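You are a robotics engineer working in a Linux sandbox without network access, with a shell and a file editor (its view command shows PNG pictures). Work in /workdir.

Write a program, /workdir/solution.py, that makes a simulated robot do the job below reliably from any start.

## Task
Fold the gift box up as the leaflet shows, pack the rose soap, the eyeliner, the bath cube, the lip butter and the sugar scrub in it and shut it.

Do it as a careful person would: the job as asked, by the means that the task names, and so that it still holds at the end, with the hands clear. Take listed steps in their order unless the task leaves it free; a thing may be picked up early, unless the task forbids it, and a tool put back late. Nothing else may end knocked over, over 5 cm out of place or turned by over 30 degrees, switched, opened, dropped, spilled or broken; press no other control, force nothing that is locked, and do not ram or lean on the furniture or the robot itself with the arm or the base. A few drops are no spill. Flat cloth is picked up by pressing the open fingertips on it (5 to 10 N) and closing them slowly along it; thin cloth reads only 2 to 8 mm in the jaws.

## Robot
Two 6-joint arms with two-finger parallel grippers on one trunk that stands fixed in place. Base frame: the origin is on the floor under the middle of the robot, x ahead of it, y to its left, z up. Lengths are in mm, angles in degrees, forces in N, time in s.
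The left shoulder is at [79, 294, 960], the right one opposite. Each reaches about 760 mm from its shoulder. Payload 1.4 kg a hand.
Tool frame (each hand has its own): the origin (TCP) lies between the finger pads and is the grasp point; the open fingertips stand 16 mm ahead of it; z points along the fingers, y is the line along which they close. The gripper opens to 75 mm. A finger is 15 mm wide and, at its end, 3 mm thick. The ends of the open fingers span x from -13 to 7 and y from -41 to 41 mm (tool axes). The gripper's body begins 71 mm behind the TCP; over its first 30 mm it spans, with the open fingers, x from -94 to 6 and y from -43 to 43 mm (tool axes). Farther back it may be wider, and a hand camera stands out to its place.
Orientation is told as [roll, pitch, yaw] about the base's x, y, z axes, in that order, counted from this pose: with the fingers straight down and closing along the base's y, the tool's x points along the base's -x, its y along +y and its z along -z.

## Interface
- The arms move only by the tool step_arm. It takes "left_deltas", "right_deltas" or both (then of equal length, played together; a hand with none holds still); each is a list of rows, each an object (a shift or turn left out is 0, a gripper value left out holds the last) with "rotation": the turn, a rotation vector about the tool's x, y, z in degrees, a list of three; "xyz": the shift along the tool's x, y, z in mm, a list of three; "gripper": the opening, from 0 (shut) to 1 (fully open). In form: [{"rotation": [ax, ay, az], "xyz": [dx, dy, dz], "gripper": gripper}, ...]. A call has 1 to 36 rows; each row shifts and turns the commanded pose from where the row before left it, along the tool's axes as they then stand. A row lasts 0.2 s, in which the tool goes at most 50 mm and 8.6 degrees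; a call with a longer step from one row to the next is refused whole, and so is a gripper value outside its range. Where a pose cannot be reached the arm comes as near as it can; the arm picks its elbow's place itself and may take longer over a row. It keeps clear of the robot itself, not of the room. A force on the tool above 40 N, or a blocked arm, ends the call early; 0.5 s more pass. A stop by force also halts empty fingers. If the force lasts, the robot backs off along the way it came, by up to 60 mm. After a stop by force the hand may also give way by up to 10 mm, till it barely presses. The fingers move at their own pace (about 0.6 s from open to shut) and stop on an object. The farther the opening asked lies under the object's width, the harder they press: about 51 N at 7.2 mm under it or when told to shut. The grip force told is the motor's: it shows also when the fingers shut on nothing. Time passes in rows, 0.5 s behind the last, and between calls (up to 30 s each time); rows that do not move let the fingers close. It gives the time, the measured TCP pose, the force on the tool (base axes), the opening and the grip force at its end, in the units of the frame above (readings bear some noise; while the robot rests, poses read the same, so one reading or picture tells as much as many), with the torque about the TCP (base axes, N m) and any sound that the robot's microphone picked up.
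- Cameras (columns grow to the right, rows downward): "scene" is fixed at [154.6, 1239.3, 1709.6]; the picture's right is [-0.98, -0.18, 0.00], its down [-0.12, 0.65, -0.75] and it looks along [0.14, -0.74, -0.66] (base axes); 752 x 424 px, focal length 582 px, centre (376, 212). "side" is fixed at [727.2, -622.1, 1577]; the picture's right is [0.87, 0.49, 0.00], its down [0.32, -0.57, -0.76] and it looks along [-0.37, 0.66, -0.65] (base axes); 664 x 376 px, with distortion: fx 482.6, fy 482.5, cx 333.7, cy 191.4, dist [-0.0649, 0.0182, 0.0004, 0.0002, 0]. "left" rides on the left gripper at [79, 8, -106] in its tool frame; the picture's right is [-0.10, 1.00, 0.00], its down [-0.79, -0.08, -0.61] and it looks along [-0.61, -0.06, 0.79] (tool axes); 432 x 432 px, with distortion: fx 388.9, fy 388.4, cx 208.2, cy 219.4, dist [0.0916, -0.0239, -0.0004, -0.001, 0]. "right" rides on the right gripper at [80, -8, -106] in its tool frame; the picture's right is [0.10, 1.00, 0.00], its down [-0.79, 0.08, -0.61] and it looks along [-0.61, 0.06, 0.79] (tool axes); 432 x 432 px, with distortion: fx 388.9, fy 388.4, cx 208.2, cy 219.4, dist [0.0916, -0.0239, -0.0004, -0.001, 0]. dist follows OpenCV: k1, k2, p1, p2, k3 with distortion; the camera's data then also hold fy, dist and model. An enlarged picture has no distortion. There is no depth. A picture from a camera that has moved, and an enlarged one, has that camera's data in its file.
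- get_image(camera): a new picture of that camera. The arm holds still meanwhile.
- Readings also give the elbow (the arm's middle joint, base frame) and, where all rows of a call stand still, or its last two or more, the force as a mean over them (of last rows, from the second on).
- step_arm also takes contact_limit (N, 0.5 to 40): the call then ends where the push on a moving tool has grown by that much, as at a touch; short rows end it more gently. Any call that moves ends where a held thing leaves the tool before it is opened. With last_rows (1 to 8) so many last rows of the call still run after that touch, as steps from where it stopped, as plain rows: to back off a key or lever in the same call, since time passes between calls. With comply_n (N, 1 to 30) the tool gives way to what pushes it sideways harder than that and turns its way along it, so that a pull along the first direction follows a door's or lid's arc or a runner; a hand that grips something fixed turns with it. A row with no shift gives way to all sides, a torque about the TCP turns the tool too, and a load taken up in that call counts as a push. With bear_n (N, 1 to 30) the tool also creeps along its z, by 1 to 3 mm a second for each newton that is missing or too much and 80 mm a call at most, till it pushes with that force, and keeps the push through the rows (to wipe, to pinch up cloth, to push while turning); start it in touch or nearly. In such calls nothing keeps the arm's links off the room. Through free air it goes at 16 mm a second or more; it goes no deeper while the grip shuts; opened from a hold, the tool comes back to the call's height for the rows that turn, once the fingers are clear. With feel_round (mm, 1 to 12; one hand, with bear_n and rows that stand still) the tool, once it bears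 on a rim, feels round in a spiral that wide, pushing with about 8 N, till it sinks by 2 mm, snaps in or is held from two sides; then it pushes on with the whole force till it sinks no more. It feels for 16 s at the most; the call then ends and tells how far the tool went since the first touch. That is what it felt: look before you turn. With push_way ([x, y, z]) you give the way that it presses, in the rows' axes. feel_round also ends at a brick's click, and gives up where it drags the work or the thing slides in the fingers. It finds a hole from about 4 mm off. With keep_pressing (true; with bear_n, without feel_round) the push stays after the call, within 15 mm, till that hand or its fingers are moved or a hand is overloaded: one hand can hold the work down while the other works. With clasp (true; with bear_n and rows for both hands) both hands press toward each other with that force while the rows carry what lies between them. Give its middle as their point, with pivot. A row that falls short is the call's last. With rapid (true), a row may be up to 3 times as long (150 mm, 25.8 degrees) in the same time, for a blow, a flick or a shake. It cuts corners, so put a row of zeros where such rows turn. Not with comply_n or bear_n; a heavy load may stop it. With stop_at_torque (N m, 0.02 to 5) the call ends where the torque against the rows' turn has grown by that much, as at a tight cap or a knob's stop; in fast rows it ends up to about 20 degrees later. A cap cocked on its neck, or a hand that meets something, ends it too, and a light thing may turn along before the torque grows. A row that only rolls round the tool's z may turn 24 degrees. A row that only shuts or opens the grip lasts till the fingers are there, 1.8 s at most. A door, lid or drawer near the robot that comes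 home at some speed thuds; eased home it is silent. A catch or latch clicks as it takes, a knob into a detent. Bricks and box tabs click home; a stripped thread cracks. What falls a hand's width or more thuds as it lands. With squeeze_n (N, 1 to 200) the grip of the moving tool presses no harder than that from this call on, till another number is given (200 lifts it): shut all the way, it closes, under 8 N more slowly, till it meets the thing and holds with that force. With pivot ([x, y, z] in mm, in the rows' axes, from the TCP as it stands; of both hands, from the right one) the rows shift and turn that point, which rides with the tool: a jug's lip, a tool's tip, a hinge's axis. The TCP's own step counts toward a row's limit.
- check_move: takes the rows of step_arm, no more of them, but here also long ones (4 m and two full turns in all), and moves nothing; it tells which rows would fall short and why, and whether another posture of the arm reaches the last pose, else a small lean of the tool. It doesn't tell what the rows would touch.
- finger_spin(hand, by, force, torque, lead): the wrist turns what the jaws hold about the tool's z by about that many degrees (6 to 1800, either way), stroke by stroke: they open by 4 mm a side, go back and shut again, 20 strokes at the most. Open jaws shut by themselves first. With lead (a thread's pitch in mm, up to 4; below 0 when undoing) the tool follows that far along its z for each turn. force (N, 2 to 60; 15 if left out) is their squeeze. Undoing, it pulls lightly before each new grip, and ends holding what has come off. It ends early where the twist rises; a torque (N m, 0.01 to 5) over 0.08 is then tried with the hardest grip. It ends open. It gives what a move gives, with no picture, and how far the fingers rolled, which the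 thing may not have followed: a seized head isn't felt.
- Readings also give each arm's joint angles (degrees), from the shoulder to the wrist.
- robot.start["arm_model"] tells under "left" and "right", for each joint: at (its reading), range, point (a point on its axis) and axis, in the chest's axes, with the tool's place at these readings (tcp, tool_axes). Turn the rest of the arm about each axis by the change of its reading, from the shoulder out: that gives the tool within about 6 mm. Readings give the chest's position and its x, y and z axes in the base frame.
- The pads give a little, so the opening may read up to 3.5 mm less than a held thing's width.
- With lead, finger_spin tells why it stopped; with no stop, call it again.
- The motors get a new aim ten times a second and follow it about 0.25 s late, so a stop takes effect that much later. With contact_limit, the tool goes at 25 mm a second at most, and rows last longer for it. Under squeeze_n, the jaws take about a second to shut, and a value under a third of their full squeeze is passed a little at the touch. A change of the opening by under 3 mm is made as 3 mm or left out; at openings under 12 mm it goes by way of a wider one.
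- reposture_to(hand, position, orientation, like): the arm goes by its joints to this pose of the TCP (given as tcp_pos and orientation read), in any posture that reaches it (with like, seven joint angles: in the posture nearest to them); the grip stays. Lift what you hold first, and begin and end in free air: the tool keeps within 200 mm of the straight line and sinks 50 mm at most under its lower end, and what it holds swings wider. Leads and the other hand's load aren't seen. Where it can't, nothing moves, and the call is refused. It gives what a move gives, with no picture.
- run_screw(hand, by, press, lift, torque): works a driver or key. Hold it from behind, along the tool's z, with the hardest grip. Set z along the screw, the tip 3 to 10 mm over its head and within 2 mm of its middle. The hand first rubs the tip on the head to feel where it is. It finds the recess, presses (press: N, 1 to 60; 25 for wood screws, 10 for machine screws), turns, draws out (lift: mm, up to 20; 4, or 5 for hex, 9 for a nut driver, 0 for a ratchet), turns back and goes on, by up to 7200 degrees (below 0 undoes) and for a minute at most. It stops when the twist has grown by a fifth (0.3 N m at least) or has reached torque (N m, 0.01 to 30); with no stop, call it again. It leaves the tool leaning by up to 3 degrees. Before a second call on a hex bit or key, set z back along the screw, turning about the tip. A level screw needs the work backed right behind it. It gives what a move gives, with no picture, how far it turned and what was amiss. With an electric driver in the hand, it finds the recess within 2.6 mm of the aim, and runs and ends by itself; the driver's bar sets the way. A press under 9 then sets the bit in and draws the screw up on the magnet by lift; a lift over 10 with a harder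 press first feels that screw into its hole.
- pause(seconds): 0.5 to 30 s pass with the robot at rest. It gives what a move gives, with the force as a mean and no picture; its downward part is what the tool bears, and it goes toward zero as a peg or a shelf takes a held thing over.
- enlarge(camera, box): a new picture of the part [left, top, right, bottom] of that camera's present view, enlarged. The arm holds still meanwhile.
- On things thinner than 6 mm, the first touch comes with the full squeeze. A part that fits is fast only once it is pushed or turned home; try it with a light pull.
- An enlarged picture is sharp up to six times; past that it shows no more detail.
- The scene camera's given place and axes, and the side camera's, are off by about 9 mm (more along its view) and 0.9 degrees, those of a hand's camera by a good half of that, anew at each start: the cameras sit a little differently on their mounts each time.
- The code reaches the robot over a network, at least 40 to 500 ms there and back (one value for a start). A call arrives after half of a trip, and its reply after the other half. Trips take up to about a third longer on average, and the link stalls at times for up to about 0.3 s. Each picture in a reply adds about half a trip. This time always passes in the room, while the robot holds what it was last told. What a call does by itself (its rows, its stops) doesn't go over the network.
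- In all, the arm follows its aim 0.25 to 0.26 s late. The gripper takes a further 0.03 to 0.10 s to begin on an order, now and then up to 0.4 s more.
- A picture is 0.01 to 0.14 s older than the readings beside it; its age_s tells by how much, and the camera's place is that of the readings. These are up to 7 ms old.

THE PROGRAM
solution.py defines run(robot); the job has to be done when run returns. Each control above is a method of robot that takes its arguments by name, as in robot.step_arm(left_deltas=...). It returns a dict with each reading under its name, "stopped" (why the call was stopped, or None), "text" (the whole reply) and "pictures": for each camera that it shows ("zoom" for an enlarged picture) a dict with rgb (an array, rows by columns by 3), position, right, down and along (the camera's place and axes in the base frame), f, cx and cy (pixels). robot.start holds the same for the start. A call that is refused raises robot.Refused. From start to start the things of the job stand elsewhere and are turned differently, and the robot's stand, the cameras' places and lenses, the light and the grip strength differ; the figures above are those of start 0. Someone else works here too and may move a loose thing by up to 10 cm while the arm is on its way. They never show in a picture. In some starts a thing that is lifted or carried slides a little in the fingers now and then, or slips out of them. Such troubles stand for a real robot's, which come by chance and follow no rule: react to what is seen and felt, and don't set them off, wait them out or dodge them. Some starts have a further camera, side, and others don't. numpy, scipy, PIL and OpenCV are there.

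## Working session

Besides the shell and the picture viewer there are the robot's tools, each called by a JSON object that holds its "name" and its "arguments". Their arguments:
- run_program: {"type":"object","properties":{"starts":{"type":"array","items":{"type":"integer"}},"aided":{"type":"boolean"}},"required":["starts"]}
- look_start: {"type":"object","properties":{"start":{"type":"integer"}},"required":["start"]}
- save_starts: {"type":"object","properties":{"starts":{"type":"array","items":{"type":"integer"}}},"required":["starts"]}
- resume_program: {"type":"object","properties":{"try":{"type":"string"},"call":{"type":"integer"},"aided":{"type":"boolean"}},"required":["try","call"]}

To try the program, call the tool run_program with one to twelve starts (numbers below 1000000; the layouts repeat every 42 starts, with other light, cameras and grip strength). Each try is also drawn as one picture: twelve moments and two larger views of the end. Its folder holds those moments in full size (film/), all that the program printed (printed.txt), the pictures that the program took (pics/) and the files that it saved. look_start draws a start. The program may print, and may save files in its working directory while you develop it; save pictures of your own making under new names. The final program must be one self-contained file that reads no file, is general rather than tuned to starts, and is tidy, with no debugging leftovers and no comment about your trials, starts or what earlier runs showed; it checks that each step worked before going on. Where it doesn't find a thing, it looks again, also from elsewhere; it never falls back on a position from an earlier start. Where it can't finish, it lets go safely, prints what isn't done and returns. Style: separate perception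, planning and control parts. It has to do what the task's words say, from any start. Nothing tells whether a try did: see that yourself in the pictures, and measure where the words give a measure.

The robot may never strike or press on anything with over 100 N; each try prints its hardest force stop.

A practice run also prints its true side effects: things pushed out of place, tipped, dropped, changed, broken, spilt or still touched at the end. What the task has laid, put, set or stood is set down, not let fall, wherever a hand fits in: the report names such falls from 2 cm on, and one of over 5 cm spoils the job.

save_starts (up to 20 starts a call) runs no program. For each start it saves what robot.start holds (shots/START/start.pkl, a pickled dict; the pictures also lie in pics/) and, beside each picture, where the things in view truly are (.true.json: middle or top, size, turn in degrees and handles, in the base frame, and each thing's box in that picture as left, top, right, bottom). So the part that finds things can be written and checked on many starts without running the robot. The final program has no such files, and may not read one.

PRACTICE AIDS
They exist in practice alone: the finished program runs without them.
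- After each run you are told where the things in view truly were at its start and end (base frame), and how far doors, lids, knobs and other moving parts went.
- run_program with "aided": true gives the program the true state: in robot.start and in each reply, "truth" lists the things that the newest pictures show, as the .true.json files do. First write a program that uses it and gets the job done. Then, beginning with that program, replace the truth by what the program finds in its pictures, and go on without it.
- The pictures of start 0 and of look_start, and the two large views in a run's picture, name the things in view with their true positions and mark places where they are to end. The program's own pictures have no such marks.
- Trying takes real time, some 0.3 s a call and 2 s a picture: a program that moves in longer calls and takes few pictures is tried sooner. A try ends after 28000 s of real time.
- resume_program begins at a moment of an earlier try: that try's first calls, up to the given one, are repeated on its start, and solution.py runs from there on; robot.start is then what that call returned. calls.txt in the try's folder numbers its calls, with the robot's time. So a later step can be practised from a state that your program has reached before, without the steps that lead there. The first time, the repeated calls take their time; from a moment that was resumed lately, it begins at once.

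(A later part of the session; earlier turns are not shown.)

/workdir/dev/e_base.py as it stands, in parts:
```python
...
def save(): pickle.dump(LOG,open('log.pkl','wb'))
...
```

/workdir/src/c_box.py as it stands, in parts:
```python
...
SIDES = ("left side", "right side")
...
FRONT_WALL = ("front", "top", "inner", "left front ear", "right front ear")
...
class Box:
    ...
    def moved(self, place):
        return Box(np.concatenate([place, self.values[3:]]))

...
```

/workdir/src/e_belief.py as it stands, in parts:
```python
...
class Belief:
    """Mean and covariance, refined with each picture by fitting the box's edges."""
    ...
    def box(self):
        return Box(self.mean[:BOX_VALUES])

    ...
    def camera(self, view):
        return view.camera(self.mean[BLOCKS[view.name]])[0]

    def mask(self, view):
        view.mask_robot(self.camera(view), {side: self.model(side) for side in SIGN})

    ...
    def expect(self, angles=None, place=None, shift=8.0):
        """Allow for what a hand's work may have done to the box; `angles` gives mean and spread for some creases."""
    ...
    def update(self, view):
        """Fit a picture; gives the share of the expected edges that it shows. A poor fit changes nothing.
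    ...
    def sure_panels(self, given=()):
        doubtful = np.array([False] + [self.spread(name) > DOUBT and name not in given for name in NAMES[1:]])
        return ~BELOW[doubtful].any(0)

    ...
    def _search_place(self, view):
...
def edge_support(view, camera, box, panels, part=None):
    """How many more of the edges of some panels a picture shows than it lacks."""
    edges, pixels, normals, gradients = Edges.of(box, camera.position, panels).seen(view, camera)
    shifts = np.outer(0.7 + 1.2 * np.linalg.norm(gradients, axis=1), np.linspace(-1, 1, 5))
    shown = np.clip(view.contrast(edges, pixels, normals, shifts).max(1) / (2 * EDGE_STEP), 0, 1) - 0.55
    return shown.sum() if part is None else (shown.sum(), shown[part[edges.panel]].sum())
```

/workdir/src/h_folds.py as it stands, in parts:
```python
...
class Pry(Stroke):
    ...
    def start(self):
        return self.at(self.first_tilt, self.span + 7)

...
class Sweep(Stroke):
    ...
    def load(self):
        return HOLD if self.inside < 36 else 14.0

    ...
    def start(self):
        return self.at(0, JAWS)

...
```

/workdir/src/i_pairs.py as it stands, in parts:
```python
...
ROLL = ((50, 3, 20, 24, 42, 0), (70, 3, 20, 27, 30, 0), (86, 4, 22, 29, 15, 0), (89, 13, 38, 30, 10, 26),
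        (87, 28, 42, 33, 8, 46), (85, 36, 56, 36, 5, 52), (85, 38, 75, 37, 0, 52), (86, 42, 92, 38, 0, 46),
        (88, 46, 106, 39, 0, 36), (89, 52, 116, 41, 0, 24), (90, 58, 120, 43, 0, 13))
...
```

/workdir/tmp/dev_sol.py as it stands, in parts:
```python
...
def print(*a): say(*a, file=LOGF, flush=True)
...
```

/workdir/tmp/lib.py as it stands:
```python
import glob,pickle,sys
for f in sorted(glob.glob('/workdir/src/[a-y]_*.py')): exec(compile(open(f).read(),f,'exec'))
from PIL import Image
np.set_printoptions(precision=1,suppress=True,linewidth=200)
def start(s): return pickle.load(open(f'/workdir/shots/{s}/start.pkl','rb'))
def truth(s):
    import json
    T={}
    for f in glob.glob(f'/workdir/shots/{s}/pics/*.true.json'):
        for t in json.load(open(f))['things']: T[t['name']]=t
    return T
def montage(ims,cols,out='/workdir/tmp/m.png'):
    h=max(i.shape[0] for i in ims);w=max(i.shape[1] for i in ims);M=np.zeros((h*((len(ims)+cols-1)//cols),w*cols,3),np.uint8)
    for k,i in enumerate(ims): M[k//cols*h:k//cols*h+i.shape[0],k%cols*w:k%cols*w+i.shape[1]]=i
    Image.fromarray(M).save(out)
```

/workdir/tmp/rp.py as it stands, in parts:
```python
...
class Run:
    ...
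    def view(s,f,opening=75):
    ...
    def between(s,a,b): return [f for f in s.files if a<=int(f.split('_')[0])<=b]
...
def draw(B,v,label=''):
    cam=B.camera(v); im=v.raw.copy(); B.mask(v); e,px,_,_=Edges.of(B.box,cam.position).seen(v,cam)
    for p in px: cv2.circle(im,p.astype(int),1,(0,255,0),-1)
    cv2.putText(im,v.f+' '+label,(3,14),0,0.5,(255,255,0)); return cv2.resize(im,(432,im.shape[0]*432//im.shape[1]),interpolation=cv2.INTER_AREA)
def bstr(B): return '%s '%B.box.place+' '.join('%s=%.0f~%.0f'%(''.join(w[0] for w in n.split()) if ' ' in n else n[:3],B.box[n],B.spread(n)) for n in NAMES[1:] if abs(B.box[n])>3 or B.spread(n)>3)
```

```bash
cd /workdir; python3 -c "
import pickle
for s in (8,722,50):
    try:
        d=pickle.load(open(f'shots/{s}/start.pkl','rb')); print(s,d['left_tcp_pos'],d['right_tcp_pos'])
    except Exception as e: print(s,e)
"; ls shots | tr '\n' ' '; cat src/h_folds.py
```

```text
8 [368.1, 249.8, 951.7] [287.3, -418.8, 972.7]
722 [304.3, 251.2, 1013.9] [365.3, -467.2, 949.9]
50 [Errno 2] No such file or directory: 'shots/50/start.pkl'
0 1 10 11 12 13 14 15 16 17 18 19 2 20 21 22 23 24 25 26 27 28 29 3 30 31 32 33 34 35 36 37 38 39 4 40 41 42 43 44 45 5 504 505 506 507 508 509 510 511 512 513 514 515 516 517 518 519 520 521 522 523 524 525 526 527 528 529 530 531 532 533 534 535 536 537 538 539 540 541 542 543 6 7 715 722 8 9 

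# ======================================================================================
# Planning: folding with one hand
# ======================================================================================
# A crease keeps about two thirds of what it is bent beyond 15 degrees, so each flap is bent well past upright.

HOLD = 21.0
HOVER = 72.0


def rest_angle(peak):
    return max(0.65 * (peak - 15), 0.0)


@dataclass(frozen=True)
class Flap:
    """A flap that one hand can fold: the panel it hangs on, its creases, and spots on its crease and edge."""
    parent: str
    creases: tuple
    hinge: tuple
    edge: tuple
    spots: tuple
    peak: float

    def section(self, box, spot=0.0):
        """Point on the crease, outward direction, length and angle of the flap at a spot along it."""
        outward = flat(PANELS[self.creases[0]].outward)
        along = spot * np.abs(cross(outward, UP))[:2]
        hinge, edge = box.on(self.parent, *(self.hinge + along)), box.on(self.creases[-1], *(self.edge + along))
        outward, chord = box.axes @ outward, edge - hinge
        return hinge + UP * CARD / 2, outward, np.linalg.norm(chord), np.degrees(np.arctan2(chord[2], chord @ outward))

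    def angle(self, box):
        return self.section(box)[3]


FLAPS = {"inner": Flap("front", ("top", "inner"), (0, -139.5), (0, -197.4), (0, -12, 12), 150),
         "tuck": Flap("lid", ("tuck",), (0, 302.4), (0, 347.3), (0, -25, 25), 112)}
for _side, _wing, _sign in zip(SIDES, WINGS, (-1, 1)):
    FLAPS[_side] = Flap("base", (_side,), (81.5 * _sign, 0), (134.6 * _sign, 0), (0, -40, 40), 148)
    FLAPS[_wing] = Flap("lid", (_wing,), (76.8 * _sign, 237), (122.2 * _sign, 237), (0, -25, 25), 150)


@dataclass(frozen=True, eq=False)
class Stroke:
    """One hand bends a flap: the inner finger holds the card down, the outer one carries the flap's edge up.

    The hand tilts, as far as `top`, about the inner fingertip, which stands `inside` the crease.
    """
    side: str
    flap: Flap
    spot: float
    hinge: np.ndarray
    outward: np.ndarray
    length: float
    angle: float
    top: float
    lean: float
    flip: int

    def renewed(self, box):
        hinge, outward, _, _ = self.flap.section(box, self.spot)
        return replace(self, hinge=hinge, outward=outward)

    def at(self, tilt, width, load=0.0):
        contact = np.array([7 * np.sign(self.lean), -self.flip * (width / 2 + 2.5), 0])
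        anchor = self.hinge - self.outward * (self.inside + 2.5)
        axes = hand_axes(self.outward, tilt, self.lean, self.flip)
        return Step(Pose.placing(contact, anchor, axes), width, -load * UP, contact)

    @property
    def hover(self):
        return self.start.shifted(UP * HOVER)

    def press(self):
        return self.start.pressing(-7 * UP).line(self.start.pressing(-self.load * UP), 2)

    def release(self):
        opened = self.at(self.last_tilt, JAWS)
        raised = self.at(self.last_tilt / 2, JAWS).shifted(UP * HOVER / 2)
        eased = self.steps()[-1].pressing(-15 * UP)
        opening = [eased] + eased.line(opened.pressing(-7 * UP), 4) + [opened]
        return opening + opened.line(raised, 4) + [replace(self.hover, opening=JAWS)]

    def key_steps(self):
        return [self.at(self.top + 4, self.start.opening, self.load), self.start.pressing(-self.load * UP),
                self.at(self.top, JAWS), replace(self.start.toward(self.hover, 0.6), opening=JAWS), self.hover]

    def room(self, world):
        return world.room(self.side, self.key_steps(), (self.flap.parent, *self.flap.creases))


class Pry(Stroke):
    """The stroke for a flap that lies low: its edge is squeezed toward the crease and sticks to the outer pad."""
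    inside, load, squeeze, best_top, seconds = 3.0, HOLD, 14.0, 50, 0

    @property
    def outcome(self):
        return self.angle + 14, 12

    @property
    def span(self):
        return self.inside + self.length * cosd(self.angle)

    @property
    def first_tilt(self):
        """The tilt at which the inner fingertip is on the card and the outer one on the table."""
        return -np.degrees(CARD / (self.span + 7))

    @property
    def last_tilt(self):
        return self.top

    @property
    def start(self):
        return self.at(self.first_tilt, self.span + 7)

    @property
    def peak(self):
        return self.angle + self.top

    def squeezed(self, tilt, width):
        return replace(self.at(tilt, width, HOLD), opening=self.span - 18)

    def press(self):
        return super().press() + [self.squeezed(self.first_tilt, self.span + slack) for slack in (7, 0)]

    def steps(self):
        gripped = self.press()[-1]
        seated = replace(gripped, contact=gripped.contact * [1, -1, 1])
        way = gripped.line(seated, 2) + seated.line(gripped, 2) if self.angle < 4 else []
        tilts = 0, 4, 8, 13, *np.linspace(18, self.top, int(self.top / 7))
        return way + [self.squeezed(tilt, self.span - 2) for tilt in tilts]


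class Sweep(Stroke):
    """The stroke for a flap that stands half up: the outer finger sweeps it over toward the inner one."""

    @property
    def squeeze(self):
        return 17.0 if self.flap.peak > 100 else 6.0

    @property
    def seconds(self):
        return 5 if self.peak > 139 else 2 if self.flap.peak < 100 else 0

    @property
    def outcome(self):
        return (83, 4) if self.flap.peak < 100 else (max(rest_angle(self.peak) - 3, self.angle), 12)

    @property
    def load(self):
        return HOLD if self.inside < 36 else 14.0

    @property
    def best_top(self):
        return 25 if self.flap.peak < 100 else 45 if self.inside < 36 else 35

    @property
    def inside(self):
        return min(JAWS - 7 - self.length * cosd(self.angle), self.length + 4, 52)

    @property
    def last_tilt(self):
        return self.bends()[-1][0]

    @property
    def start(self):
        return self.at(0, JAWS)

    @property
    def peak(self):
        return self.flap.peak if self.inside * sind(self.top) > 16 else min(self.flap.peak, 92 + self.top)

    def width(self, tilt, angle):
        """The jaws' width at which the outer finger holds the flap at an angle."""
        if angle - tilt <= 90:
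            edge = self.inside * cosd(tilt) + self.length * cosd(angle - tilt)
            return edge + 1.5 * sind(angle - tilt) - 3 * sind(tilt)
        return (self.inside * sind(angle) + 1.5) / sind(angle - tilt)

    def bends(self):
        """Tilt of the hand and angle of the flap along the stroke; at first the flap's edge sticks to the pad."""
        tilts = np.linspace(0, self.top, int(self.top / 4) + 2)
        sines = np.minimum(sind(self.angle) + self.inside * sind(tilts) / self.length, 0.8)
        carried = tilts + np.degrees(np.arcsin(sines))
        way = [(tilt, max(angle, self.angle)) for tilt, angle in zip(tilts, carried) if angle < self.peak]
        radius = 0.72 * self.length
        for angle in np.linspace(way[-1][1], self.peak, int((self.peak - way[-1][1]) / 5) + 2)[1:]:
            tilt = np.degrees(np.arctan2(radius * sind(angle), self.inside + radius * cosd(angle)))
            way.append((min(self.top, tilt) if angle > 130 else self.top, angle))
        return way

    def steps(self):
        way = []
        for tilt, angle in self.bends():
            over = np.clip((angle - 100) / 40, 0, 1)
            step = self.at(tilt, self.width(tilt, angle), self.load + over * (HOLD + 2 - self.load))
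            way.append(replace(step, opening=max(step.opening - 8 - 8 * over, 0)))
        return self.start.pressing(-self.load * UP).line(way[0], 3) + way[1:]


def plan_stroke(world, flap, misses=0, side="left"):
    """The stroke that bends a flap well, in a posture in which the arm is not too stiff to dose its push.

    The more strokes have missed, the more a good posture is worth, and each time another spot is preferred.
    """
    best, kind = Plan(), Pry if flap.angle(world.box) < 30 - min(misses, 3) else Sweep
    worth, preferred = 2**min(misses, 3), flap.spots[misses % len(flap.spots)]
    for lean, spot, flip in itertools.product((0, 15, -15, 30), flap.spots, (1, -1)):
        stroke = kind(side, flap, spot, *flap.section(world.box, spot), 0, lean, flip)
        if joint_room(world.models[side].posture(stroke.start.pose)) < 3:
            continue
        cost = (0.4 * worth * abs(lean) + 0.04 * abs(spot - preferred)
                + (12 if kind is Pry else 6) * max(world.stiffness(side, stroke.start) - 1.8, 0))
        for top in range(stroke.best_top, 20, -5):
            if cost >= best.cost:
                break
            stroke = replace(stroke, top=top)
            room = stroke.room(world.alone(side))
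            if room > 0 and cost + 0.3 * max(10 - room, 0) < best.cost:
                best = Plan(cost + 0.3 * max(10 - room, 0), (stroke,))
            cost += 5 * worth
    return best
```

View /workdir/runs/065_start715/film.png

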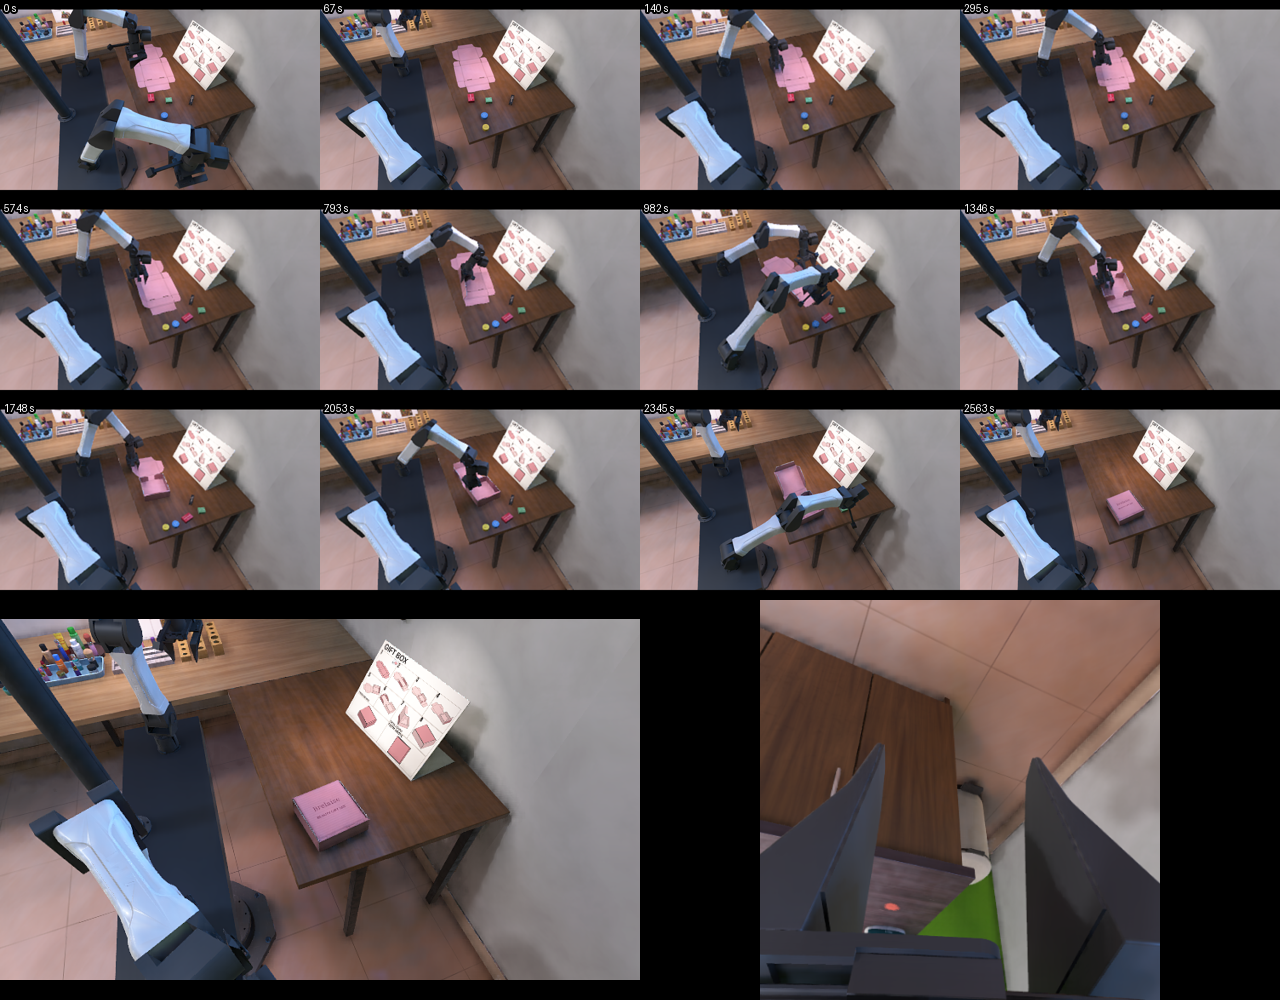

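```bash
cd /workdir; ls runs/065_start715/pics | grep zoom.png | sort -n | tr '\n' ' '; cat tmp/mont.py | head -20
```

```text
040_zoom.png 071_zoom.png 085_zoom.png 102_zoom.png 115_zoom.png 131_zoom.png 145_zoom.png 158_zoom.png 172_zoom.png 230_zoom.png 242_zoom.png 258_zoom.png 271_zoom.png 286_zoom.png 298_zoom.png 309_zoom.png 319_zoom.png 331_zoom.png 344_zoom.png 351_zoom.png 363_zoom.png 376_zoom.png 389_zoom.png 394_zoom.png 425_zoom.png 440_zoom.png 455_zoom.png 462_zoom.png 473_zoom.png 489_zoom.png 505_zoom.png 519_zoom.png 539_zoom.png 560_zoom.png 571_zoom.png 588_zoom.png 608_zoom.png 616_zoom.png 631_zoom.png 644_zoom.png 691_zoom.png 705_zoom.png 719_zoom.png 732_zoom.png 746_zoom.png 759_zoom.png 776_zoom.png 791_zoom.png 804_zoom.png 817_zoom.png 828_zoom.png 842_zoom.png 851_zoom.png 863_zoom.png 877_zoom.png 890_zoom.png 903_zoom.png 914_zoom.png 928_zoom.png 938_zoom.png 950_zoom.png 969_zoom.png 991_zoom.png 1004_zoom.png 1151_zoom.png import sys
from PIL import Image, ImageDraw
def mont(files, out, cols, scale=1.0, labels=None):
    ims=[Image.open(f).convert('RGB') for f in files]
    w=max(i.width for i in ims); h=max(i.height for i in ims)
    w=int(w*scale);h=int(h*scale)
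    rows=(len(ims)+cols-1)//cols
    M=Image.new('RGB',(w*cols,h*rows))
    for k,i in enumerate(ims):
        i=i.resize((int(i.width*scale),int(i.height*scale)),Image.LANCZOS)
        d=ImageDraw.Draw(i); d.text((3,3),labels[k] if labels else '/'.join(files[k].split('/')[-3:]),fill=(255,255,0))
        M.paste(i,((k%cols)*w,(k//cols)*h))
    M.save(out)
if __name__=='__main__':
    mont(sys.argv[4:],sys.argv[1],int(sys.argv[2]),float(sys.argv[3]))
```

```bash
cd /workdir; cat tmp/t132.py; ls runs | sed 's/_start.*//' | sort | uniq -c | tail -12; python3 tmp/t132.py 063 2>&1 | cut -c1-250 | head -40
```

```text
import glob,re,sys
for r in sys.argv[1:]:
    for d in sorted(glob.glob(f'runs/{r}_*')):
        try: L=open(d+'/log.txt').read().split('\n')
        except: continue
        a=[i for i,l in enumerate(L) if l.startswith('MARK fold_ears')]; b=[i for i,l in enumerate(L) if l.startswith('MARK roll_front')]
        if not a: continue
        S=L[a[0]:b[0]+1 if b else None]
        s=''
        for l in S:
            if ' lock ' in l: s+='L'
            if 'SOUND' in l: s+='c'*l.count('click')
            if 'TROUBLE' in l: s+='T'
            if l.startswith('PLAN') and '|' in l: s+=' R:'
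        print(d[5:],s,S[-1].split()[6] if b else 'NOT DONE')
      5 052
     12 053
      1 054
      1 055
      1 056
     12 057
     12 058
     12 061
     12 062
     12 063
     12 064
     12 065
063_start630  R:LLccL 384,217,2
063_start632  R:LLLcc 404,106,1
063_start633  R:LLccL 407,178,1
063_start636  R:LLLcc 389,135,2
063_start643  R:LLLcc 395,219,-1
063_start645  R:LLLcc 397,173,0
063_start651  R:LLccL 392,132,12
063_start652  R:LLLcc 391,174,11
063_start655  R:LLLcc 396,176,8
063_start659  R:LLLcc 407,176,20
063_start663  R:LLLcc 419,172,-2
063_start664  R:LLLcc 440,183,12
```

```bash
cd /workdir; python3 tmp/t132.py 053 057 058 061 062 | awk '{printf "%s %s %s; ", $1,$2,$3}' | sed 's/[0-9]*_start//g'; echo; awk '/^MARK fold_ears/,/^MARK roll_front/' runs/063_start659/log.txt | cut -c1-230 | tail -32
```

```text
45 R:LLcc 380,133,2; 46 R:LLcc 392,130,2; 47 R:LLcc 387,129,1; 48 R:TTTT NOT; 49 R:LLLcc 383,131,0; 50 R:LLLcc 408,188,10; 51 R:LLcc 434,94,-8; 52 R:LLcc 399,182,-4; 57 R:LLLcc 396,133,1; 58 R:LLcc 401,132,1; 59 R:LLcc 386,132,0; 61 R:LLLcc 392,133,0; 60 R:LLcc 396,131,1; 62 R:LLLcc 386,129,1; 63 R:LLcc 395,130,10; 64 R:LLLcc 411,120,1; 66 R:LLcc 415,128,10; 67 R:LLcc 397,131,2; 69 R:LLLcc 397,142,4; 70 R:LLLcc 399,117,-5; 71 R:LLLcc 428,174,19; 72 R:LLcc 400,128,0; 73 R:LLcc 431,133,0; 74 R:LLLcc 412,137,0; 102 R:LLLcc 418,134,0; 108 R:LLLcc 391,128,3; 111 R:LLLcc 380,131,3; 116 R:LLccL 394,139,0; 121 R:LLLcc 418,173,0; 76 R:LLLcc 457,86,-9; 78 R:LLLcc 429,134,-9; 80 R:LLLcc 477,126,0; 81 R:LLLcc 417,179,10; 82 R:LLLcc 435,127,0; 83 R:LLLcc 417,171,0; 85 R:LLLcc 503,124,20; 515 R:LLLcc 389,221,1; 516 R:LLLcc 391,179,21; 518 R:LLLcc 428,136,-7; 520 R:LLLcc 414,135,0; 521 R:LLLcc 396,87,20; 524 R:LLLcc 393,130,0; 527 R:LLLcc 495,125,0; 528 R:LLLcc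 418,178,2; 530 R:LLccL 437,230,11; 531 R:LLccL 392,139,4; 535 R:LLLcc 405,134,0; 547 R:LLccL 481,130,1; 554 R:LLLcc 424,146,20; 556 R:LLLcc 410,218,1; 557 R:LLLcc 381,178,2; 569 R:LLccL 469,93,-19; 572 R: R:LLccL; 577 R:LLLcc 402,131,1; 581 R:LLLcc 402,184,10; 583 R:LLLcc 424,181,1; 584 R:LLLcc 468,82,0; 585 R:LLLcc 436,219,11; 589 R:LLLcc 469,169,-1; 
  insist #316 t592 r [ -40.5 -178.3   27.1] tilt-47.2 F [ 1 -3 -1] w0.0/0 g35 | 406,182,18 fro=3 inn=34 lbe=84 lfe=86 ls=83 rbe=80 rs=83 top=7
  insist #317 t594 r [ -43.1 -141.1   70.6] tilt-42.2 F [ 1 -2 -1] w0.0/0 g35 | 406,182,18 fro=39 inn=37 lbe=84 lfe=86 ls=83 rbe=80 rs=83 top=9
  insist #318 t595 r [ -43.8 -113.5   86.7] tilt-30.6 F [ 0 -4  0] w0.0/0 g35 | 406,182,18 fro=61 inn=34 lbe=84 lfe=86 ls=83 rbe=80 rs=83 top=8
  insist #319 t596 r [-43.3 -85.6  93.8] tilt-15.7 F [-2 -4  0] w0.0/0 g35 | 406,182,18 fro=78 inn=34 lbe=84 lfe=88 ls=83 rbe=80 rs=82 top=8
  insist #320 t598 r [-44.7 -71.3  86.8] tilt-12.5 F [-2 -5  1] w25.7/26 g0 | 406,182,18 fro=91 inn=40 lbe=84 lfe=92 ls=83 rbe=80 rs=82 top=10
  insist #321 t599 r [-43.1 -69.9  81. ] tilt-10.9 F [ 0 -2  3] w46.2/46 g0 | 406,182,18 fro=91 inn=50 lbe=84 lfe=94 ls=83 rbe=80 rs=82 top=14
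  insist #322 t600 r [-42.1 -70.7  68.7] tilt-7.5 F [0 1 2] w52.1/52 g0 | 406,182,18 fro=88 inn=70 lbe=84 lfe=89 ls=83 rbe=80 rfe=89 top=15
  insist #323 t602 r [-41.4 -75.3  56.4] tilt-2.0 F [-2  1  3] w52.1/52 g0 | 406,182,18 fro=85 inn=95 lbe=84 lfe=89 ls=83 rbe=80 rfe=89 top=14
  insist #324 t603 r [-41.  -74.8  42.8] tilt-1.9 F [-2  2  4] w46.2/46 g1 | 406,182,18 fro=88 inn=112 lbe=84 lfe=89 ls=84 rbe=80 rfe=89 top=13
  insist #325 t605 r [-39.3 -75.1  36.3] tilt-2.2 F [-3  2  7] w36.6/36 g1 | 406,182,18 fro=90 inn=120 lbe=84 lfe=90 ls=85 rbe=80 rfe=90 top=16
  insist #326 t606 r [-38.4 -75.7  35.5] tilt-2.3 F [-4  3 14] w26.0/24 g16 | 406,182,18 fro=90 inn=121 lbe=84 lfe=90 ls=86 rbe=80 rfe=90 top=25
  insist #327 t608 r [-38.8 -80.1  30. ] tilt-1.3 F [-7 -2 14] w15.8/13 g21 | 406,182,18 fro=90 inn=125 lbe=84 lfe=90 ls=87 rbe=80 rfe=90 top=40
  insist #328 t609 r [-38.8 -84.3  26.8] tilt-0.5 F [-2  2  8] w8.4/0 g28 | 406,182,18 fro=91 inn=122 lbe=84 lfe=90 ls=88 rbe=80 rfe=90 top=56
  insist #329 t611 l [-26.6  51.6  72.4] tilt1.4 F [-1  0  0] w0.0/0 g38 | 406,182,18 fro=90 inn=121 lbe=84 lfe=90 ls=88 rbe=80 rfe=90 top=59
  look #330 left 0.89 [6.  1.5 0.5] 
  touch #334 t619 l [ 74.6 -80.2  61.3] tilt0.6 F [ 3 -3 12] w0.0/0 g38 | 407,181,18 fro=90 inn=120 lbe=84 lfe=90 ls=88 rbe=80 rfe=90 rs=88 top=59
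  lock #335 t620 l [ 73.9 -79.1  60.2] tilt0.6 F [ 2  0 16] w0.0/0 g38 | 407,181,18 fro=90 inn=120 lbe=84 lfe=90 ls=88 rbe=80 rfe=90 rs=88 top=60
  lock #336 t622 l [ 72.9 -80.4  60.3] tilt0.2 F [-1  1 25] w0.0/0 g38 | 407,181,18 fro=90 inn=119 lbe=84 lfe=90 ls=88 rbe=80 rfe=90 rs=88 top=60
  grip #337 t623 r [-38.3 -87.2  22.8] tilt-0.0 F [-1 -1  3] w13.6/13 g1 | 406,180,19 fro=90 inn=106 lbe=84 lfe=90 ls=88 rbe=80 rfe=90 rs=88 top=70
  grip #338 t624 r [-38.1 -86.1  22. ] tilt0.2 F [-2 -1  1] w8.7/0 g51 | 406,180,19 fro=90 inn=108 lbe=84 lfe=90 ls=88 rbe=80 rfe=90 rs=88 top=72
  lock #339 t626 l [ 71.7 -77.3  55.9] tilt-0.2 F [ 2  0 30] w0.0/0 g39 | 406,180,19 fro=90 inn=108 lbe=84 lfe=90 ls=88 rbe=80 rfe=90 rs=88 top=72
  SOUND 340 ['heard: click, click']
  grip #340 t627 r [-41.5 -91.6  18.2] tilt0.7 F [-1  1  0] w12.7/13 g0 | 405,178,20 fro=90 inn=92 lbe=84 lfe=90 ls=89 rbe=80 rfe=90 rs=89 top=89
  grip #341 t628 r [-41.7 -90.4  18.3] tilt1.1 F [-1  1  0] w9.0/0 g50 | 405,177,20 fro=90 inn=91 lbe=84 lfe=90 ls=89 rbe=79 rfe=90 rs=89 top=90
  insist #342 t631 l [ 81.9 -88.3 109.7] tilt2.0 F [-5  3  0] w0.0/0 g38 | 406,177,20 fro=90 inn=91 lbe=84 lfe=90 ls=89 rbe=79 rfe=90 rs=89 top=90
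  insist #344 t637 r [-41.1 -94.5  91.6] tilt0.8 F [ 0  0 -1] w38.8/39 g0 | 407,176,20 fro=90 inn=91 lbe=84 lfe=90 ls=89 rbe=79 rfe=90 rs=89 top=88
  look #345 scene 0.98 [ 5.4  2.9 -0.4] 
  look #347 right 0.93 [ 6.   3.3 -0. ] 
  look #349 left 0.96 [ 6.1  2.6 -0.1] 
SEEN n3 413,178,19 fro=90 inn=89(-2) lbe=85 lfe=88 ls=90 rbe=80 rfe=88 rs=90 top=90(+3)
  mark 349
MARK roll_front 349 t644 wall1497 cpu176 407,176,20 fro=90 inn=91 lbe=84 lfe=90 ls=89 rbe=79 rfe=90 top=88
```

```bash
cd /workdir; cat tmp/t133.py; sed -n 468,520p runs/065_start722/calls.txt | tr '\n' ';'; ls runs/065_start722/film
```

```text
exec(open('/workdir/tmp/rp.py').read())
R=Run('065_start722'); B=Belief(); B.mean,B.covariance=pickle.load(open('/workdir/tmp/b722.pkl','rb'))
vs=[R.view(f) for f in ('000_scene','041_scene','044_right','046_left')]
for v in vs: B.mask(v)
vs[0].postures=R.q0; B.mask(vs[0])
leaf,s=find_leaflet([(v,B.camera(v)) for v in vs]); print(leaf,s)
gifts=all_gifts()
for g,p in zip(gifts,[(267,-46,-95),(350,-86,-57),(546,-101,-149),(448,-103,0),(264,-140,0)]): g.found(np.array(p,float),TABLE_Z)
W=World(B.box,leaf,gifts,{k:B.model(k) for k in SIGN},{k:PARKED for k in SIGN},{k:75 for k in SIGN},{k:0 for k in SIGN},Table(Box.blank(396,254,41),leaf,gifts))
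pickle.dump((leaf,),open('/workdir/tmp/l722.pkl','wb'))
def ms(m): p=m.steps[0].pose; return '%s at %s z %s x %s c%.0f'%(m.side[0],W.box.local(p.point).astype(int),np.round(p.axes[:,2]@W.box.axes,2),np.round(p.axes[:,0]@W.box.axes,2),m.cost)
P=plan_roll(W); print(P.cost,[ms(m) for m in P.moves])
roll=P.moves[1]; pinch=roll.steps[-2]
for dy in (0,-5,5):
  for dx in (0,-4,4):
    box=W.box.bent(dict(zip(FRONT_WALL+SIDES,ROLL[-1][:3]+(88,)*4))).moved(W.box.place+[dx,dy,0])
    w=replace(W,box=box).with_arm('right',W.posture('right',pinch),10).with_arm('left',W.posture('left',P.moves[0].hover),0)
    pr=plan_one(w,ridge_presses(box,'left')); print(dx,dy,pr.cost,[ms(m) for m in pr.moves],[w.stiffness('left',m.steps[0]) for m in pr.moves])
C=copy.deepcopy(B); C.expect({name: (angle, 3) for name, angle in zip(FRONT_WALL + SIDES, ROLL[-1][:3] + (88,) * 4)})
v=R.view('490_left',0); print(C.update(v),bstr(C)); montage([draw(C,v)],1)
468 888.2 s step_arm;469 888.4 s enlarge;470 891.6 s step_arm;471 891.8 s get_image;472 894.8 s step_arm;473 895.0 s get_image;474 897.2 s step_arm;475 897.3 s get_image;476 900.1 s step_arm;477 900.2 s get_image;478 903.2 s step_arm;479 908.1 s step_arm;480 908.2 s enlarge;481 914.0 s step_arm;482 914.1 s get_image;483 916.7 s step_arm;484 916.8 s get_image;485 919.2 s step_arm;486 919.3 s get_image;487 924.8 s step_arm;488 924.9 s get_image;489 929.3 s step_arm;490 930.4 s step_arm;491 930.5 s enlarge;492 934.9 s step_arm;493 935.1 s get_image;494 942.7 s step_arm;495 942.8 s get_image;496 953.7 s step_arm;497 953.8 s get_image;498 964.1 s step_arm;499 964.2 s get_image;500 973.2 s step_arm;501 977.3 s step_arm;502 978.3 s step_arm;503 979.4 s step_arm;504 979.5 s enlarge;505 984.9 s step_arm;506 985.0 s get_image;507 990.7 s step_arm;508 990.8 s get_image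;509 995.1 s step_arm;510 995.2 s get_image;511 999.5 s step_arm;512 999.7 s get_image;513 1003.2 s step_arm;514 1004.3 s step_arm;515 1004.4 s enlarge;516 1007.9 s step_arm;517 1008.0 s get_image;518 1014.1 s step_arm;519 1014.2 s get_image;520 1017.0 s step_arm;00_0s.png
01_49s.png
02_81s.png
03_123s.png
04_161s.png
05_270s.png
06_380s.png
07_542s.png
08_691s.png
09_857s.png
10_1004s.png
11_1200s.png
```

```bash
cd /workdir; cat > tmp/t134.py <<'E'
exec(open('/workdir/tmp/rp.py').read())
R=Run('065_start722'); B=Belief(); B.mean,B.covariance=pickle.load(open('/workdir/tmp/b722.pkl','rb'))
print(R.between(468,520))
C=copy.deepcopy(B); C.expect({name: (angle, 3) for name, angle in zip(FRONT_WALL + SIDES, ROLL[-1][:3] + (88,) * 4)})
v=R.view('490_left',0); a=draw(C,v); print(C.update(v),bstr(C))
C.mean[:3]=[481.2,127.1,19.2]; b=draw(C,v); print(C.update(v),bstr(C))
Image.fromarray(cv2.resize(np.hstack([a,b]),None,fx=1.7,fy=1.7)).save('/workdir/tmp/m.png')
E
python3 tmp/t134.py; sed -n 425,470p runs/065_start722/calls.txt | tr '\n' ';'
```

```text
['468_right', '490_left', '516_zoom', '518_left', '520_right']
0.2549029607843137 [480.6 134.4  19.8] fro=90~3 top=58~3 inn=120~3 rs=88~3 ls=88~3 rfe=88~3 lfe=88~3 rbe=79~1 lbe=84~1 rw=0~15
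0.22549119607843138 [481.2 127.1  19.2] fro=90~3 top=58~3 inn=120~3 rs=88~3 ls=88~3 rfe=88~3 lfe=88~3 rbe=79~1 lbe=84~1 rw=0~15
425 821.8 s step_arm;426 823.0 s step_arm;427 824.8 s step_arm;428 825.9 s step_arm;429 827.3 s step_arm;430 828.8 s step_arm;431 830.2 s step_arm;432 831.6 s step_arm;433 833.1 s step_arm;434 834.5 s step_arm;435 836.0 s step_arm;436 837.4 s step_arm;437 838.8 s step_arm;438 840.3 s step_arm;439 841.7 s step_arm;440 843.1 s step_arm;441 844.6 s step_arm;442 846.5 s step_arm;443 848.5 s step_arm;444 848.7 s get_image;445 852.5 s step_arm;446 853.5 s step_arm;447 854.4 s step_arm;448 855.8 s step_arm;449 856.6 s step_arm;450 858.3 s step_arm;451 859.7 s step_arm;452 861.1 s step_arm;453 862.6 s step_arm;454 864.0 s step_arm;455 865.6 s step_arm;456 867.1 s step_arm;457 868.5 s step_arm;458 869.9 s step_arm;459 871.4 s step_arm;460 872.8 s step_arm;461 874.2 s step_arm;462 875.7 s step_arm;463 877.1 s step_arm;464 878.6 s step_arm;465 880.0 s step_arm;466 882.1 s step_arm;467 886.2 s step_arm;468 888.2 s step_arm;469 888.4 s enlarge;470 891.6 s step_arm;
```

View /workdir/tmp/m.png

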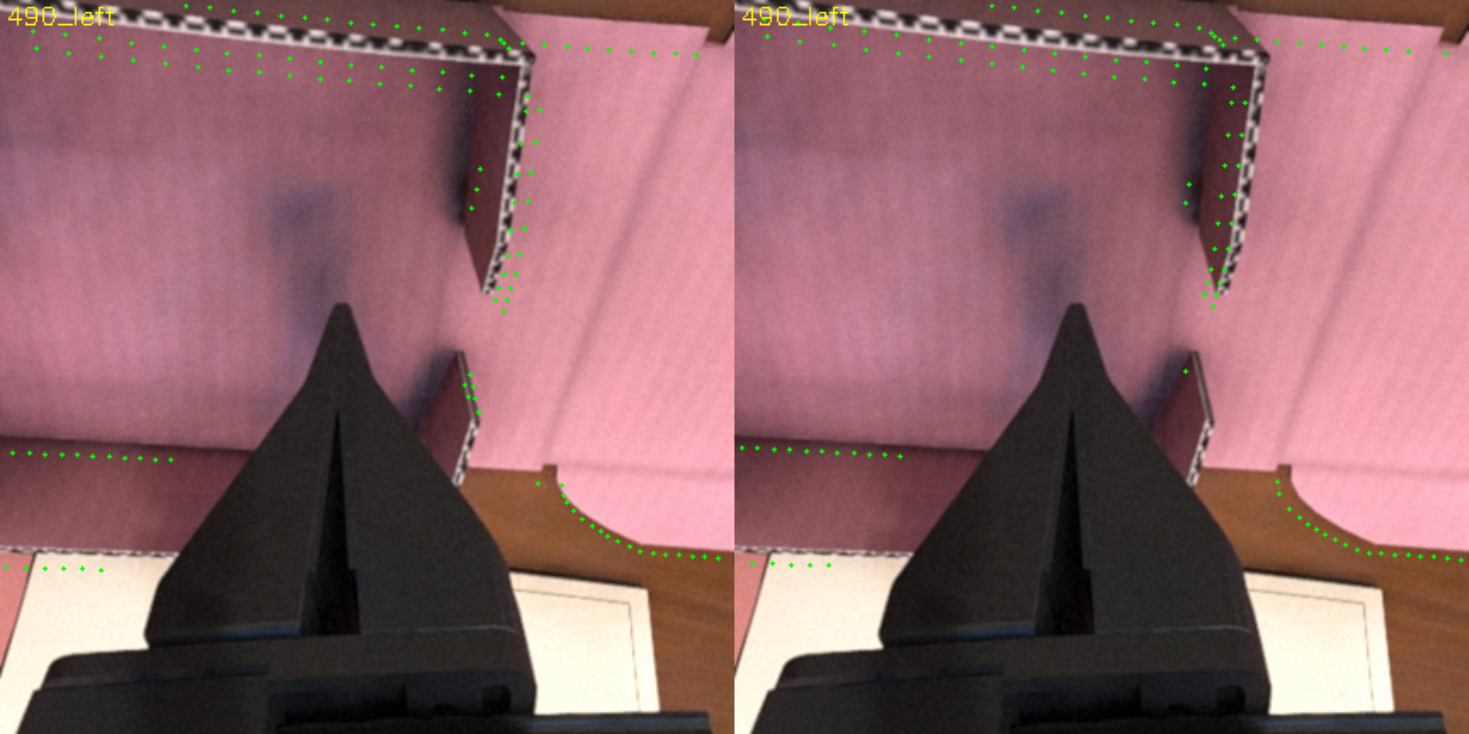

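```bash
cd /workdir; cat src/d_views.py | sed -n 1,230p
```

```text
# ======================================================================================
# Perception: pictures
# ======================================================================================

FINGER_CORNERS = np.array([[9, -2, 3], [9, 5, 3], [-9, -2, 3], [-9, 5, 3], [9, 29, -62], [-58, -2, -54], [-96, -2, -78],
                           [-96, 24, -78], [9, -2, -80], [9, 30, -80]], float)
FINGERTIP = np.array([7.0, 1.5, 0.0])
PINK = np.array([1, -2, 1], np.float32)


def between(values, low, high, soft):
    """1 well inside a range, 0 well outside it."""
    return np.clip(np.minimum(values - low, high - values) / soft + 0.5, 0, 1)


class View:
    """A picture with what the robot's joints and jaws read when it was taken."""

    def __init__(self, name, picture, postures, openings):
        self.name, self.told, self.postures, self.openings = name, Camera.of(picture), postures, openings
        if name in SIGN:
            hand = hand_pose(name, postures[name])
            self.mount = Pose((self.told.position - hand.point) @ hand.axes, hand.axes.T @ self.told.axes)
        self.rgb = cv2.GaussianBlur(picture["rgb"].astype(np.float32), (0, 0), 0.8)
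        self.tone = np.ascontiguousarray(self.rgb[..., 2])
        glare = np.clip((self.tone - 205) / 50, 0, 1) * (self.rgb[..., 0] > 242) * (self.rgb[..., 1] < 0.93 * self.tone)
        self.pinkness = cv2.blur(np.log(self.rgb + 8) @ PINK + 0.2 * glare, (3, 3))
        relative = (self.rgb + 8) / cv2.GaussianBlur(self.rgb + 8, (0, 0), 4)
        self.detail = np.dstack([relative @ PINK, relative[..., 1]])
        self.free = np.ones_like(self.tone)

    def camera(self, errors):
        """The camera as it truly stands, and the twist (turn, shift) by which each error moves it.

        A camera has six errors of its mount: shift and turn. A hand's camera has its arm's errors before these.
        """
        camera, twists = self.told, []
        if self.name in SIGN:
            model, posture = ArmModel(self.name, errors), self.postures[self.name]
            pose = model.pose(posture)
            camera = camera.placed(pose.at(self.mount.point), pose.axes @ self.mount.axes)
            twists = model.twists(posture)
        camera = camera.nudged(errors[-6:])
        twists += [[0, 0, 0, *axis] for axis in camera.axes.T]
        twists += [np.radians([*axis, *cross(camera.position, axis)]) for axis in camera.axes.T]
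        return camera, np.array(twists)

    def moved(self, postures):
        """The view that this hand's camera would have with the arms in other postures, for planning."""
        view = copy.copy(self)
        view.postures = postures
        return view

    def mask_robot(self, camera, models):
        """Mark the pixels that the robot may cover."""
        self.free = np.ones_like(self.tone)
        plate = np.array(list(itertools.product(*PLATE.T)))
        if camera.depth(plate).min() > 40:
            cv2.fillConvexPoly(self.free, camera.hull(plate), 0)
        for side, model in models.items():
            if side == self.name:
                pose = model.pose(self.postures[side])
                for jaw in (-1, 1):
                    corners = (FINGER_CORNERS + Y * self.openings[side] / 2) * [1, jaw, 1] @ pose.axes.T + pose.point
                    outline = camera.hull(corners)
                    cv2.fillConvexPoly(self.free, outline, 0)
                    cv2.polylines(self.free, [outline], True, 0, 8)
                self.free[-int(0.2 * camera.size[1]):] = 0
                continue
            centres = model.spheres(self.postures[side], self.openings[side])
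            for pixel, depth, radius in zip(camera.project(centres), camera.depth(centres), RADII):
                if depth > 40:
                    cv2.circle(self.free, pixel.astype(int), int((radius + 10) * camera.focal[0] / depth), 0, -1)

    def usable(self, camera, pixels):
        return camera.shows(pixels) & (sample_image(self.free, pixels) > 0.99)

    def contrast(self, edges, pixels, normals, shifts):
        """How well the picture shows some edges when they are shifted along their normals: about 1 where it does."""
        places = pixels[:, None] + shifts[..., None] * normals[:, None]
        taps = np.array([[s * normals + t * normals[:, ::-1] * [1, -1] for t in (-2.5, 0, 2.5)] for s in (-1.3, 1.3)])
        before, after = sample_image(self.detail, places + taps[..., None, :]).mean(1)
        weights = np.stack([5 * (edges.kind != SHADE), edges.shade * np.choose(edges.kind, (2, 0, 3))], 1)
        card = between(sample_image(self.pinkness, places - 3.5 * normals[:, None]), 0.3, np.inf, 0.14)
        return ((before - after) * weights[:, None]).sum(-1) * card

    def fingertip(self, pixel):
        """The end of a finger that stands dark against the card near a pixel, or None."""
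        left, top = np.maximum(np.round(pixel).astype(int) - 28, 0)
        tone, pinkness = (image[top:top + 56, left:left + 56] for image in (self.tone, self.pinkness))
        card = (pinkness > 0.33) & (tone > 75)
        if not card[:4].all() or card[:40, [0, -1]].mean() < 0.9:
            return None
        level = (np.median(tone[:4]) + tone.min()) / 2
        count, labels = cv2.connectedComponents((tone < level).astype(np.uint8))
        rows, columns = np.nonzero(labels)
        if count != 2 or not 6 < rows.min() < 44:
            return None
        end = rows < rows.min() + 4
        return np.array([left + columns[end].mean(), top + rows.min() - 0.5])


def rim_points(corners, inset, count=14):
    """Pairs of points just inside and just outside a convex outline."""
    inside, outside = [], []
    for a, b in zip(corners, np.roll(corners, -1, 0)):
        along, inward = unit(b - a), corners.mean(0) - a
        inward = unit(inward - along * (inward @ along))
        points = a + np.outer((np.arange(count) + 0.5) / count, b - a)
        inside.append(points + inset * inward)
        outside.append(points - inset * inward)
    return np.vstack(inside), np.vstack(outside)


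def outline_scores(view, camera, image, inside, outside, places, cap=1.0):
    """For each place of a rigid thing, how much higher the image is inside its outline than outside: -1 to 1."""
    a, b = (camera.project(put(points, places)) for points in (inside, outside))
    step = np.clip((sample_image(image, a) - sample_image(image, b)) / cap, -1, 1)
    return (step * view.usable(camera, a) * view.usable(camera, b)).mean(1)


def narrow_down(scores_at, centre, reach, step, insets):
    """Where an outline scores best, and its score. The best places of a coarse grid are followed through finer ones."""
    places = grid(centre, reach, step)
    for inset in insets:
        scores = scores_at(places, inset)
        best, step = places[np.argsort(-scores)[:60]], np.divide(step, 2)
        places = np.unique(np.vstack([grid(place, step, step) for place in best]), axis=0)
    return best[0], scores.max()


def _edge_samples():
    """Rows of panel, point, outward direction and crease (0 for a cut edge), every 6 mm along all edges."""
    rows = []

    def add(name, line, outward_of, crease=0):
        for a, b in zip(map(flat, line), map(flat, line[1:])):
            outward = unit(cross(b - a, UP))
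            outward *= np.sign(outward @ outward_of(a))
            count = max(1, round(np.linalg.norm(b - a) / 6))
            rows.extend((INDEX[name], a + (b - a) * (i + 0.5) / count, outward, crease) for i in range(count))

    for name, panel in PANELS.items():
        middle = flat(np.mean(panel.outline, 0))
        for line in panel.cut:
            add(name, line, lambda point: point - middle)
        if panel.parent:
            add(name, panel.outline[:2], lambda point: -flat(panel.outward), INDEX[name])
            add(panel.parent, panel.outline[:2], lambda point: flat(panel.outward), INDEX[name])
    for slot in SLOTS:
        add("base", slot + slot[:1], lambda point: flat(np.mean(slot, 0)) - point)
    return [np.array(column) for column in zip(*rows)]


EDGE_PANEL, EDGE_POINT, EDGE_OUTWARD, EDGE_CREASE = _edge_samples()
BELOW = np.eye(len(NAMES), dtype=bool)  # BELOW[a, b]: panel b moves with the crease of panel a
for _name in NAMES[1:]:
    BELOW[:, INDEX[_name]] |= BELOW[:, INDEX[PANELS[_name].parent]]
OUTLINE, CUT_FACE, SHADE = range(3)


@dataclass
class Edges:
    """Where a camera should see a face of the card end: against the room, at a cut face, or against a darker face.

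    The less a face looks upward, the darker it is; `shade` tells by how much the far side of an edge is darker.
    """
    panel: np.ndarray
    points: np.ndarray
    away: np.ndarray
    kind: np.ndarray
    shade: np.ndarray
    cut: np.ndarray

    @classmethod
    def of(cls, box, eye, panels=None):
        chosen = slice(None) if panels is None else panels[EDGE_PANEL]
        panel, cut = EDGE_PANEL[chosen], EDGE_CREASE[chosen] == 0
        inner = np.sign(box.in_panels(eye[None])[:, 2])
        faces = box.rotations[:, :, 2] * inner
        outward, face = np.einsum("nij,nj->ni", box.rotations[panel], EDGE_OUTWARD[chosen]), faces[panel]
        mitre = np.tan(np.radians(np.r_[0, np.clip(box.values[3:], 0, 110)] / 2))[EDGE_CREASE[chosen], None] * CARD / 2
        middle = box.carry(panel, EDGE_POINT[chosen]) - outward * mitre * np.where(inner[panel] > 0, 1, -0.4)
        sight = unit(eye - middle)
        facing, cut_seen = (face * sight).sum(1), (outward * sight).sum(1) * cut
        away = unit(outward * facing[:, None] - face * (outward * sight).sum(1, keepdims=True) + 1e-9)
        near, far = middle + face * CARD / 2, middle - face * CARD / 2
        within = box.crossings(eye, np.where(cut[:, None], near, middle) - 1.2 * away)
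        beyond = box.crossings(eye, np.where(cut_seen[:, None] > 0, far, near) + away * (2.5 - cut[:, None]))
        open_air, gap = np.isinf(beyond.min(0)), beyond.min(0)
        shown = (within.argmin(0) == panel) & np.isfinite(within.min(0)) & ((gap > 0) | ~cut & (gap > -12))
        behind = np.where(open_air, 0, faces[beyond.argmin(0), 2].clip(0))
        shade, slot, strip = face[:, 2].clip(0) - behind, cut & (panel == 0), cut_seen > 0.35
        kind = np.select([slot, open_air, strip], [SHADE, OUTLINE, CUT_FACE], SHADE)
        shade = np.select([slot, strip], [1, face[:, 2].clip(0)], shade)
        first = shown & ((kind != SHADE) | (np.where(cut, np.abs(shade), shade) > 0.3))
        second = strip & ~slot & ~open_air & (gap > 1) & (box.crossings(eye, middle + outward).min(0) > -2)
        parts = ((panel, panel), (near, far), (away, -away), (kind, 0 * kind + CUT_FACE), (shade, behind), (cut, cut))
        return cls(*[np.concatenate([a[first], b[second]]) for a, b in parts])

    def only(self, keep):
        return Edges(*[values[keep] for values in vars(self).values()])

    def seen(self, view, camera):
        """The edges that lie in the picture, their pixels and normals there, and their shift there for each mm."""
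        pixels = camera.project(self.points)
        keep = view.usable(camera, pixels) & (camera.depth(self.points) > 40)
        edges = self.only(keep)
        slopes = (camera.project(edges.points[:, None] + np.eye(3)) - pixels[keep, None]).transpose(0, 2, 1)
        normals = unit(np.einsum("nij,nj->ni", slopes, edges.away) + 1e-9)
        return edges, pixels[keep], normals, np.einsum("ni,nij->nj", normals, slopes)


def box_twists(box):
    """The twist by which each of the box's values moves the panels below it."""
    twists = [[0, 0, 0, *X], [0, 0, 0, *Y], np.radians([*UP, *cross(box.centre, UP)])]
    for name in NAMES[1:]:
        panel = PANELS[name]
        axis = box.rotations[INDEX[name]] @ cross(flat(panel.outward), UP)
        twists.append(np.radians([*axis, *cross(box.on(name, *panel.hinge), axis)]))
    return np.array(twists)


def twist_slopes(points, gradients, twists):
    """Change of measurements with given gradients when their points are moved by each twist."""
    return np.hstack([np.cross(points, gradients), gradients]) @ twists.T
```

```bash
cd /workdir; cat > tmp/t135.py <<'E'
exec(open('/workdir/tmp/rp.py').read())
R=Run('065_start722'); B=Belief(); B.mean,B.covariance=pickle.load(open('/workdir/tmp/b722.pkl','rb'))
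C=copy.deepcopy(B); C.expect({name: (angle, 3) for name, angle in zip(FRONT_WALL + SIDES, ROLL[-1][:3] + (88,) * 4)})
v=R.view('490_left',0); C.mask(v); p=C._search_place(v); print(C.box.place,p)
cam=C.camera(v)
print([edge_support(v,cam,s,C.sure_panels()) for s in (C.box,C.box.moved(p))])
GOOD_FIT=0.0
D=copy.deepcopy(C); print(D.update(v),bstr(D)); a=draw(D,v)
Belief._search_place=lambda s,v:s.box.place
D=copy.deepcopy(C); print(D.update(v),bstr(D)); b=draw(D,v)
c=cv2.cvtColor((v.pinkness.clip(0,1)*255).astype(np.uint8),cv2.COLOR_GRAY2RGB)
Image.fromarray(np.hstack([a,b,c])).save('/workdir/tmp/m.png')
E
python3 tmp/t135.py
```

```text
[480.6 134.4  19.8] [491.2 127.4  21.2]
[np.float64(-31.484188767172892), np.float64(-23.09624093023096)]
0.2549029607843137 [489.  129.1  19.4] fro=90~3 top=58~3 inn=120~3 rs=88~3 ls=88~3 rfe=88~3 lfe=88~3 rbe=79~1 lbe=84~1 rw=0~15
0.9074084074074075 [474.4 128.1  19.2] fro=90~3 top=58~3 inn=120~3 rs=90~1 ls=91~0 rfe=88~3 lfe=88~3 rbe=79~1 lbe=84~1
```

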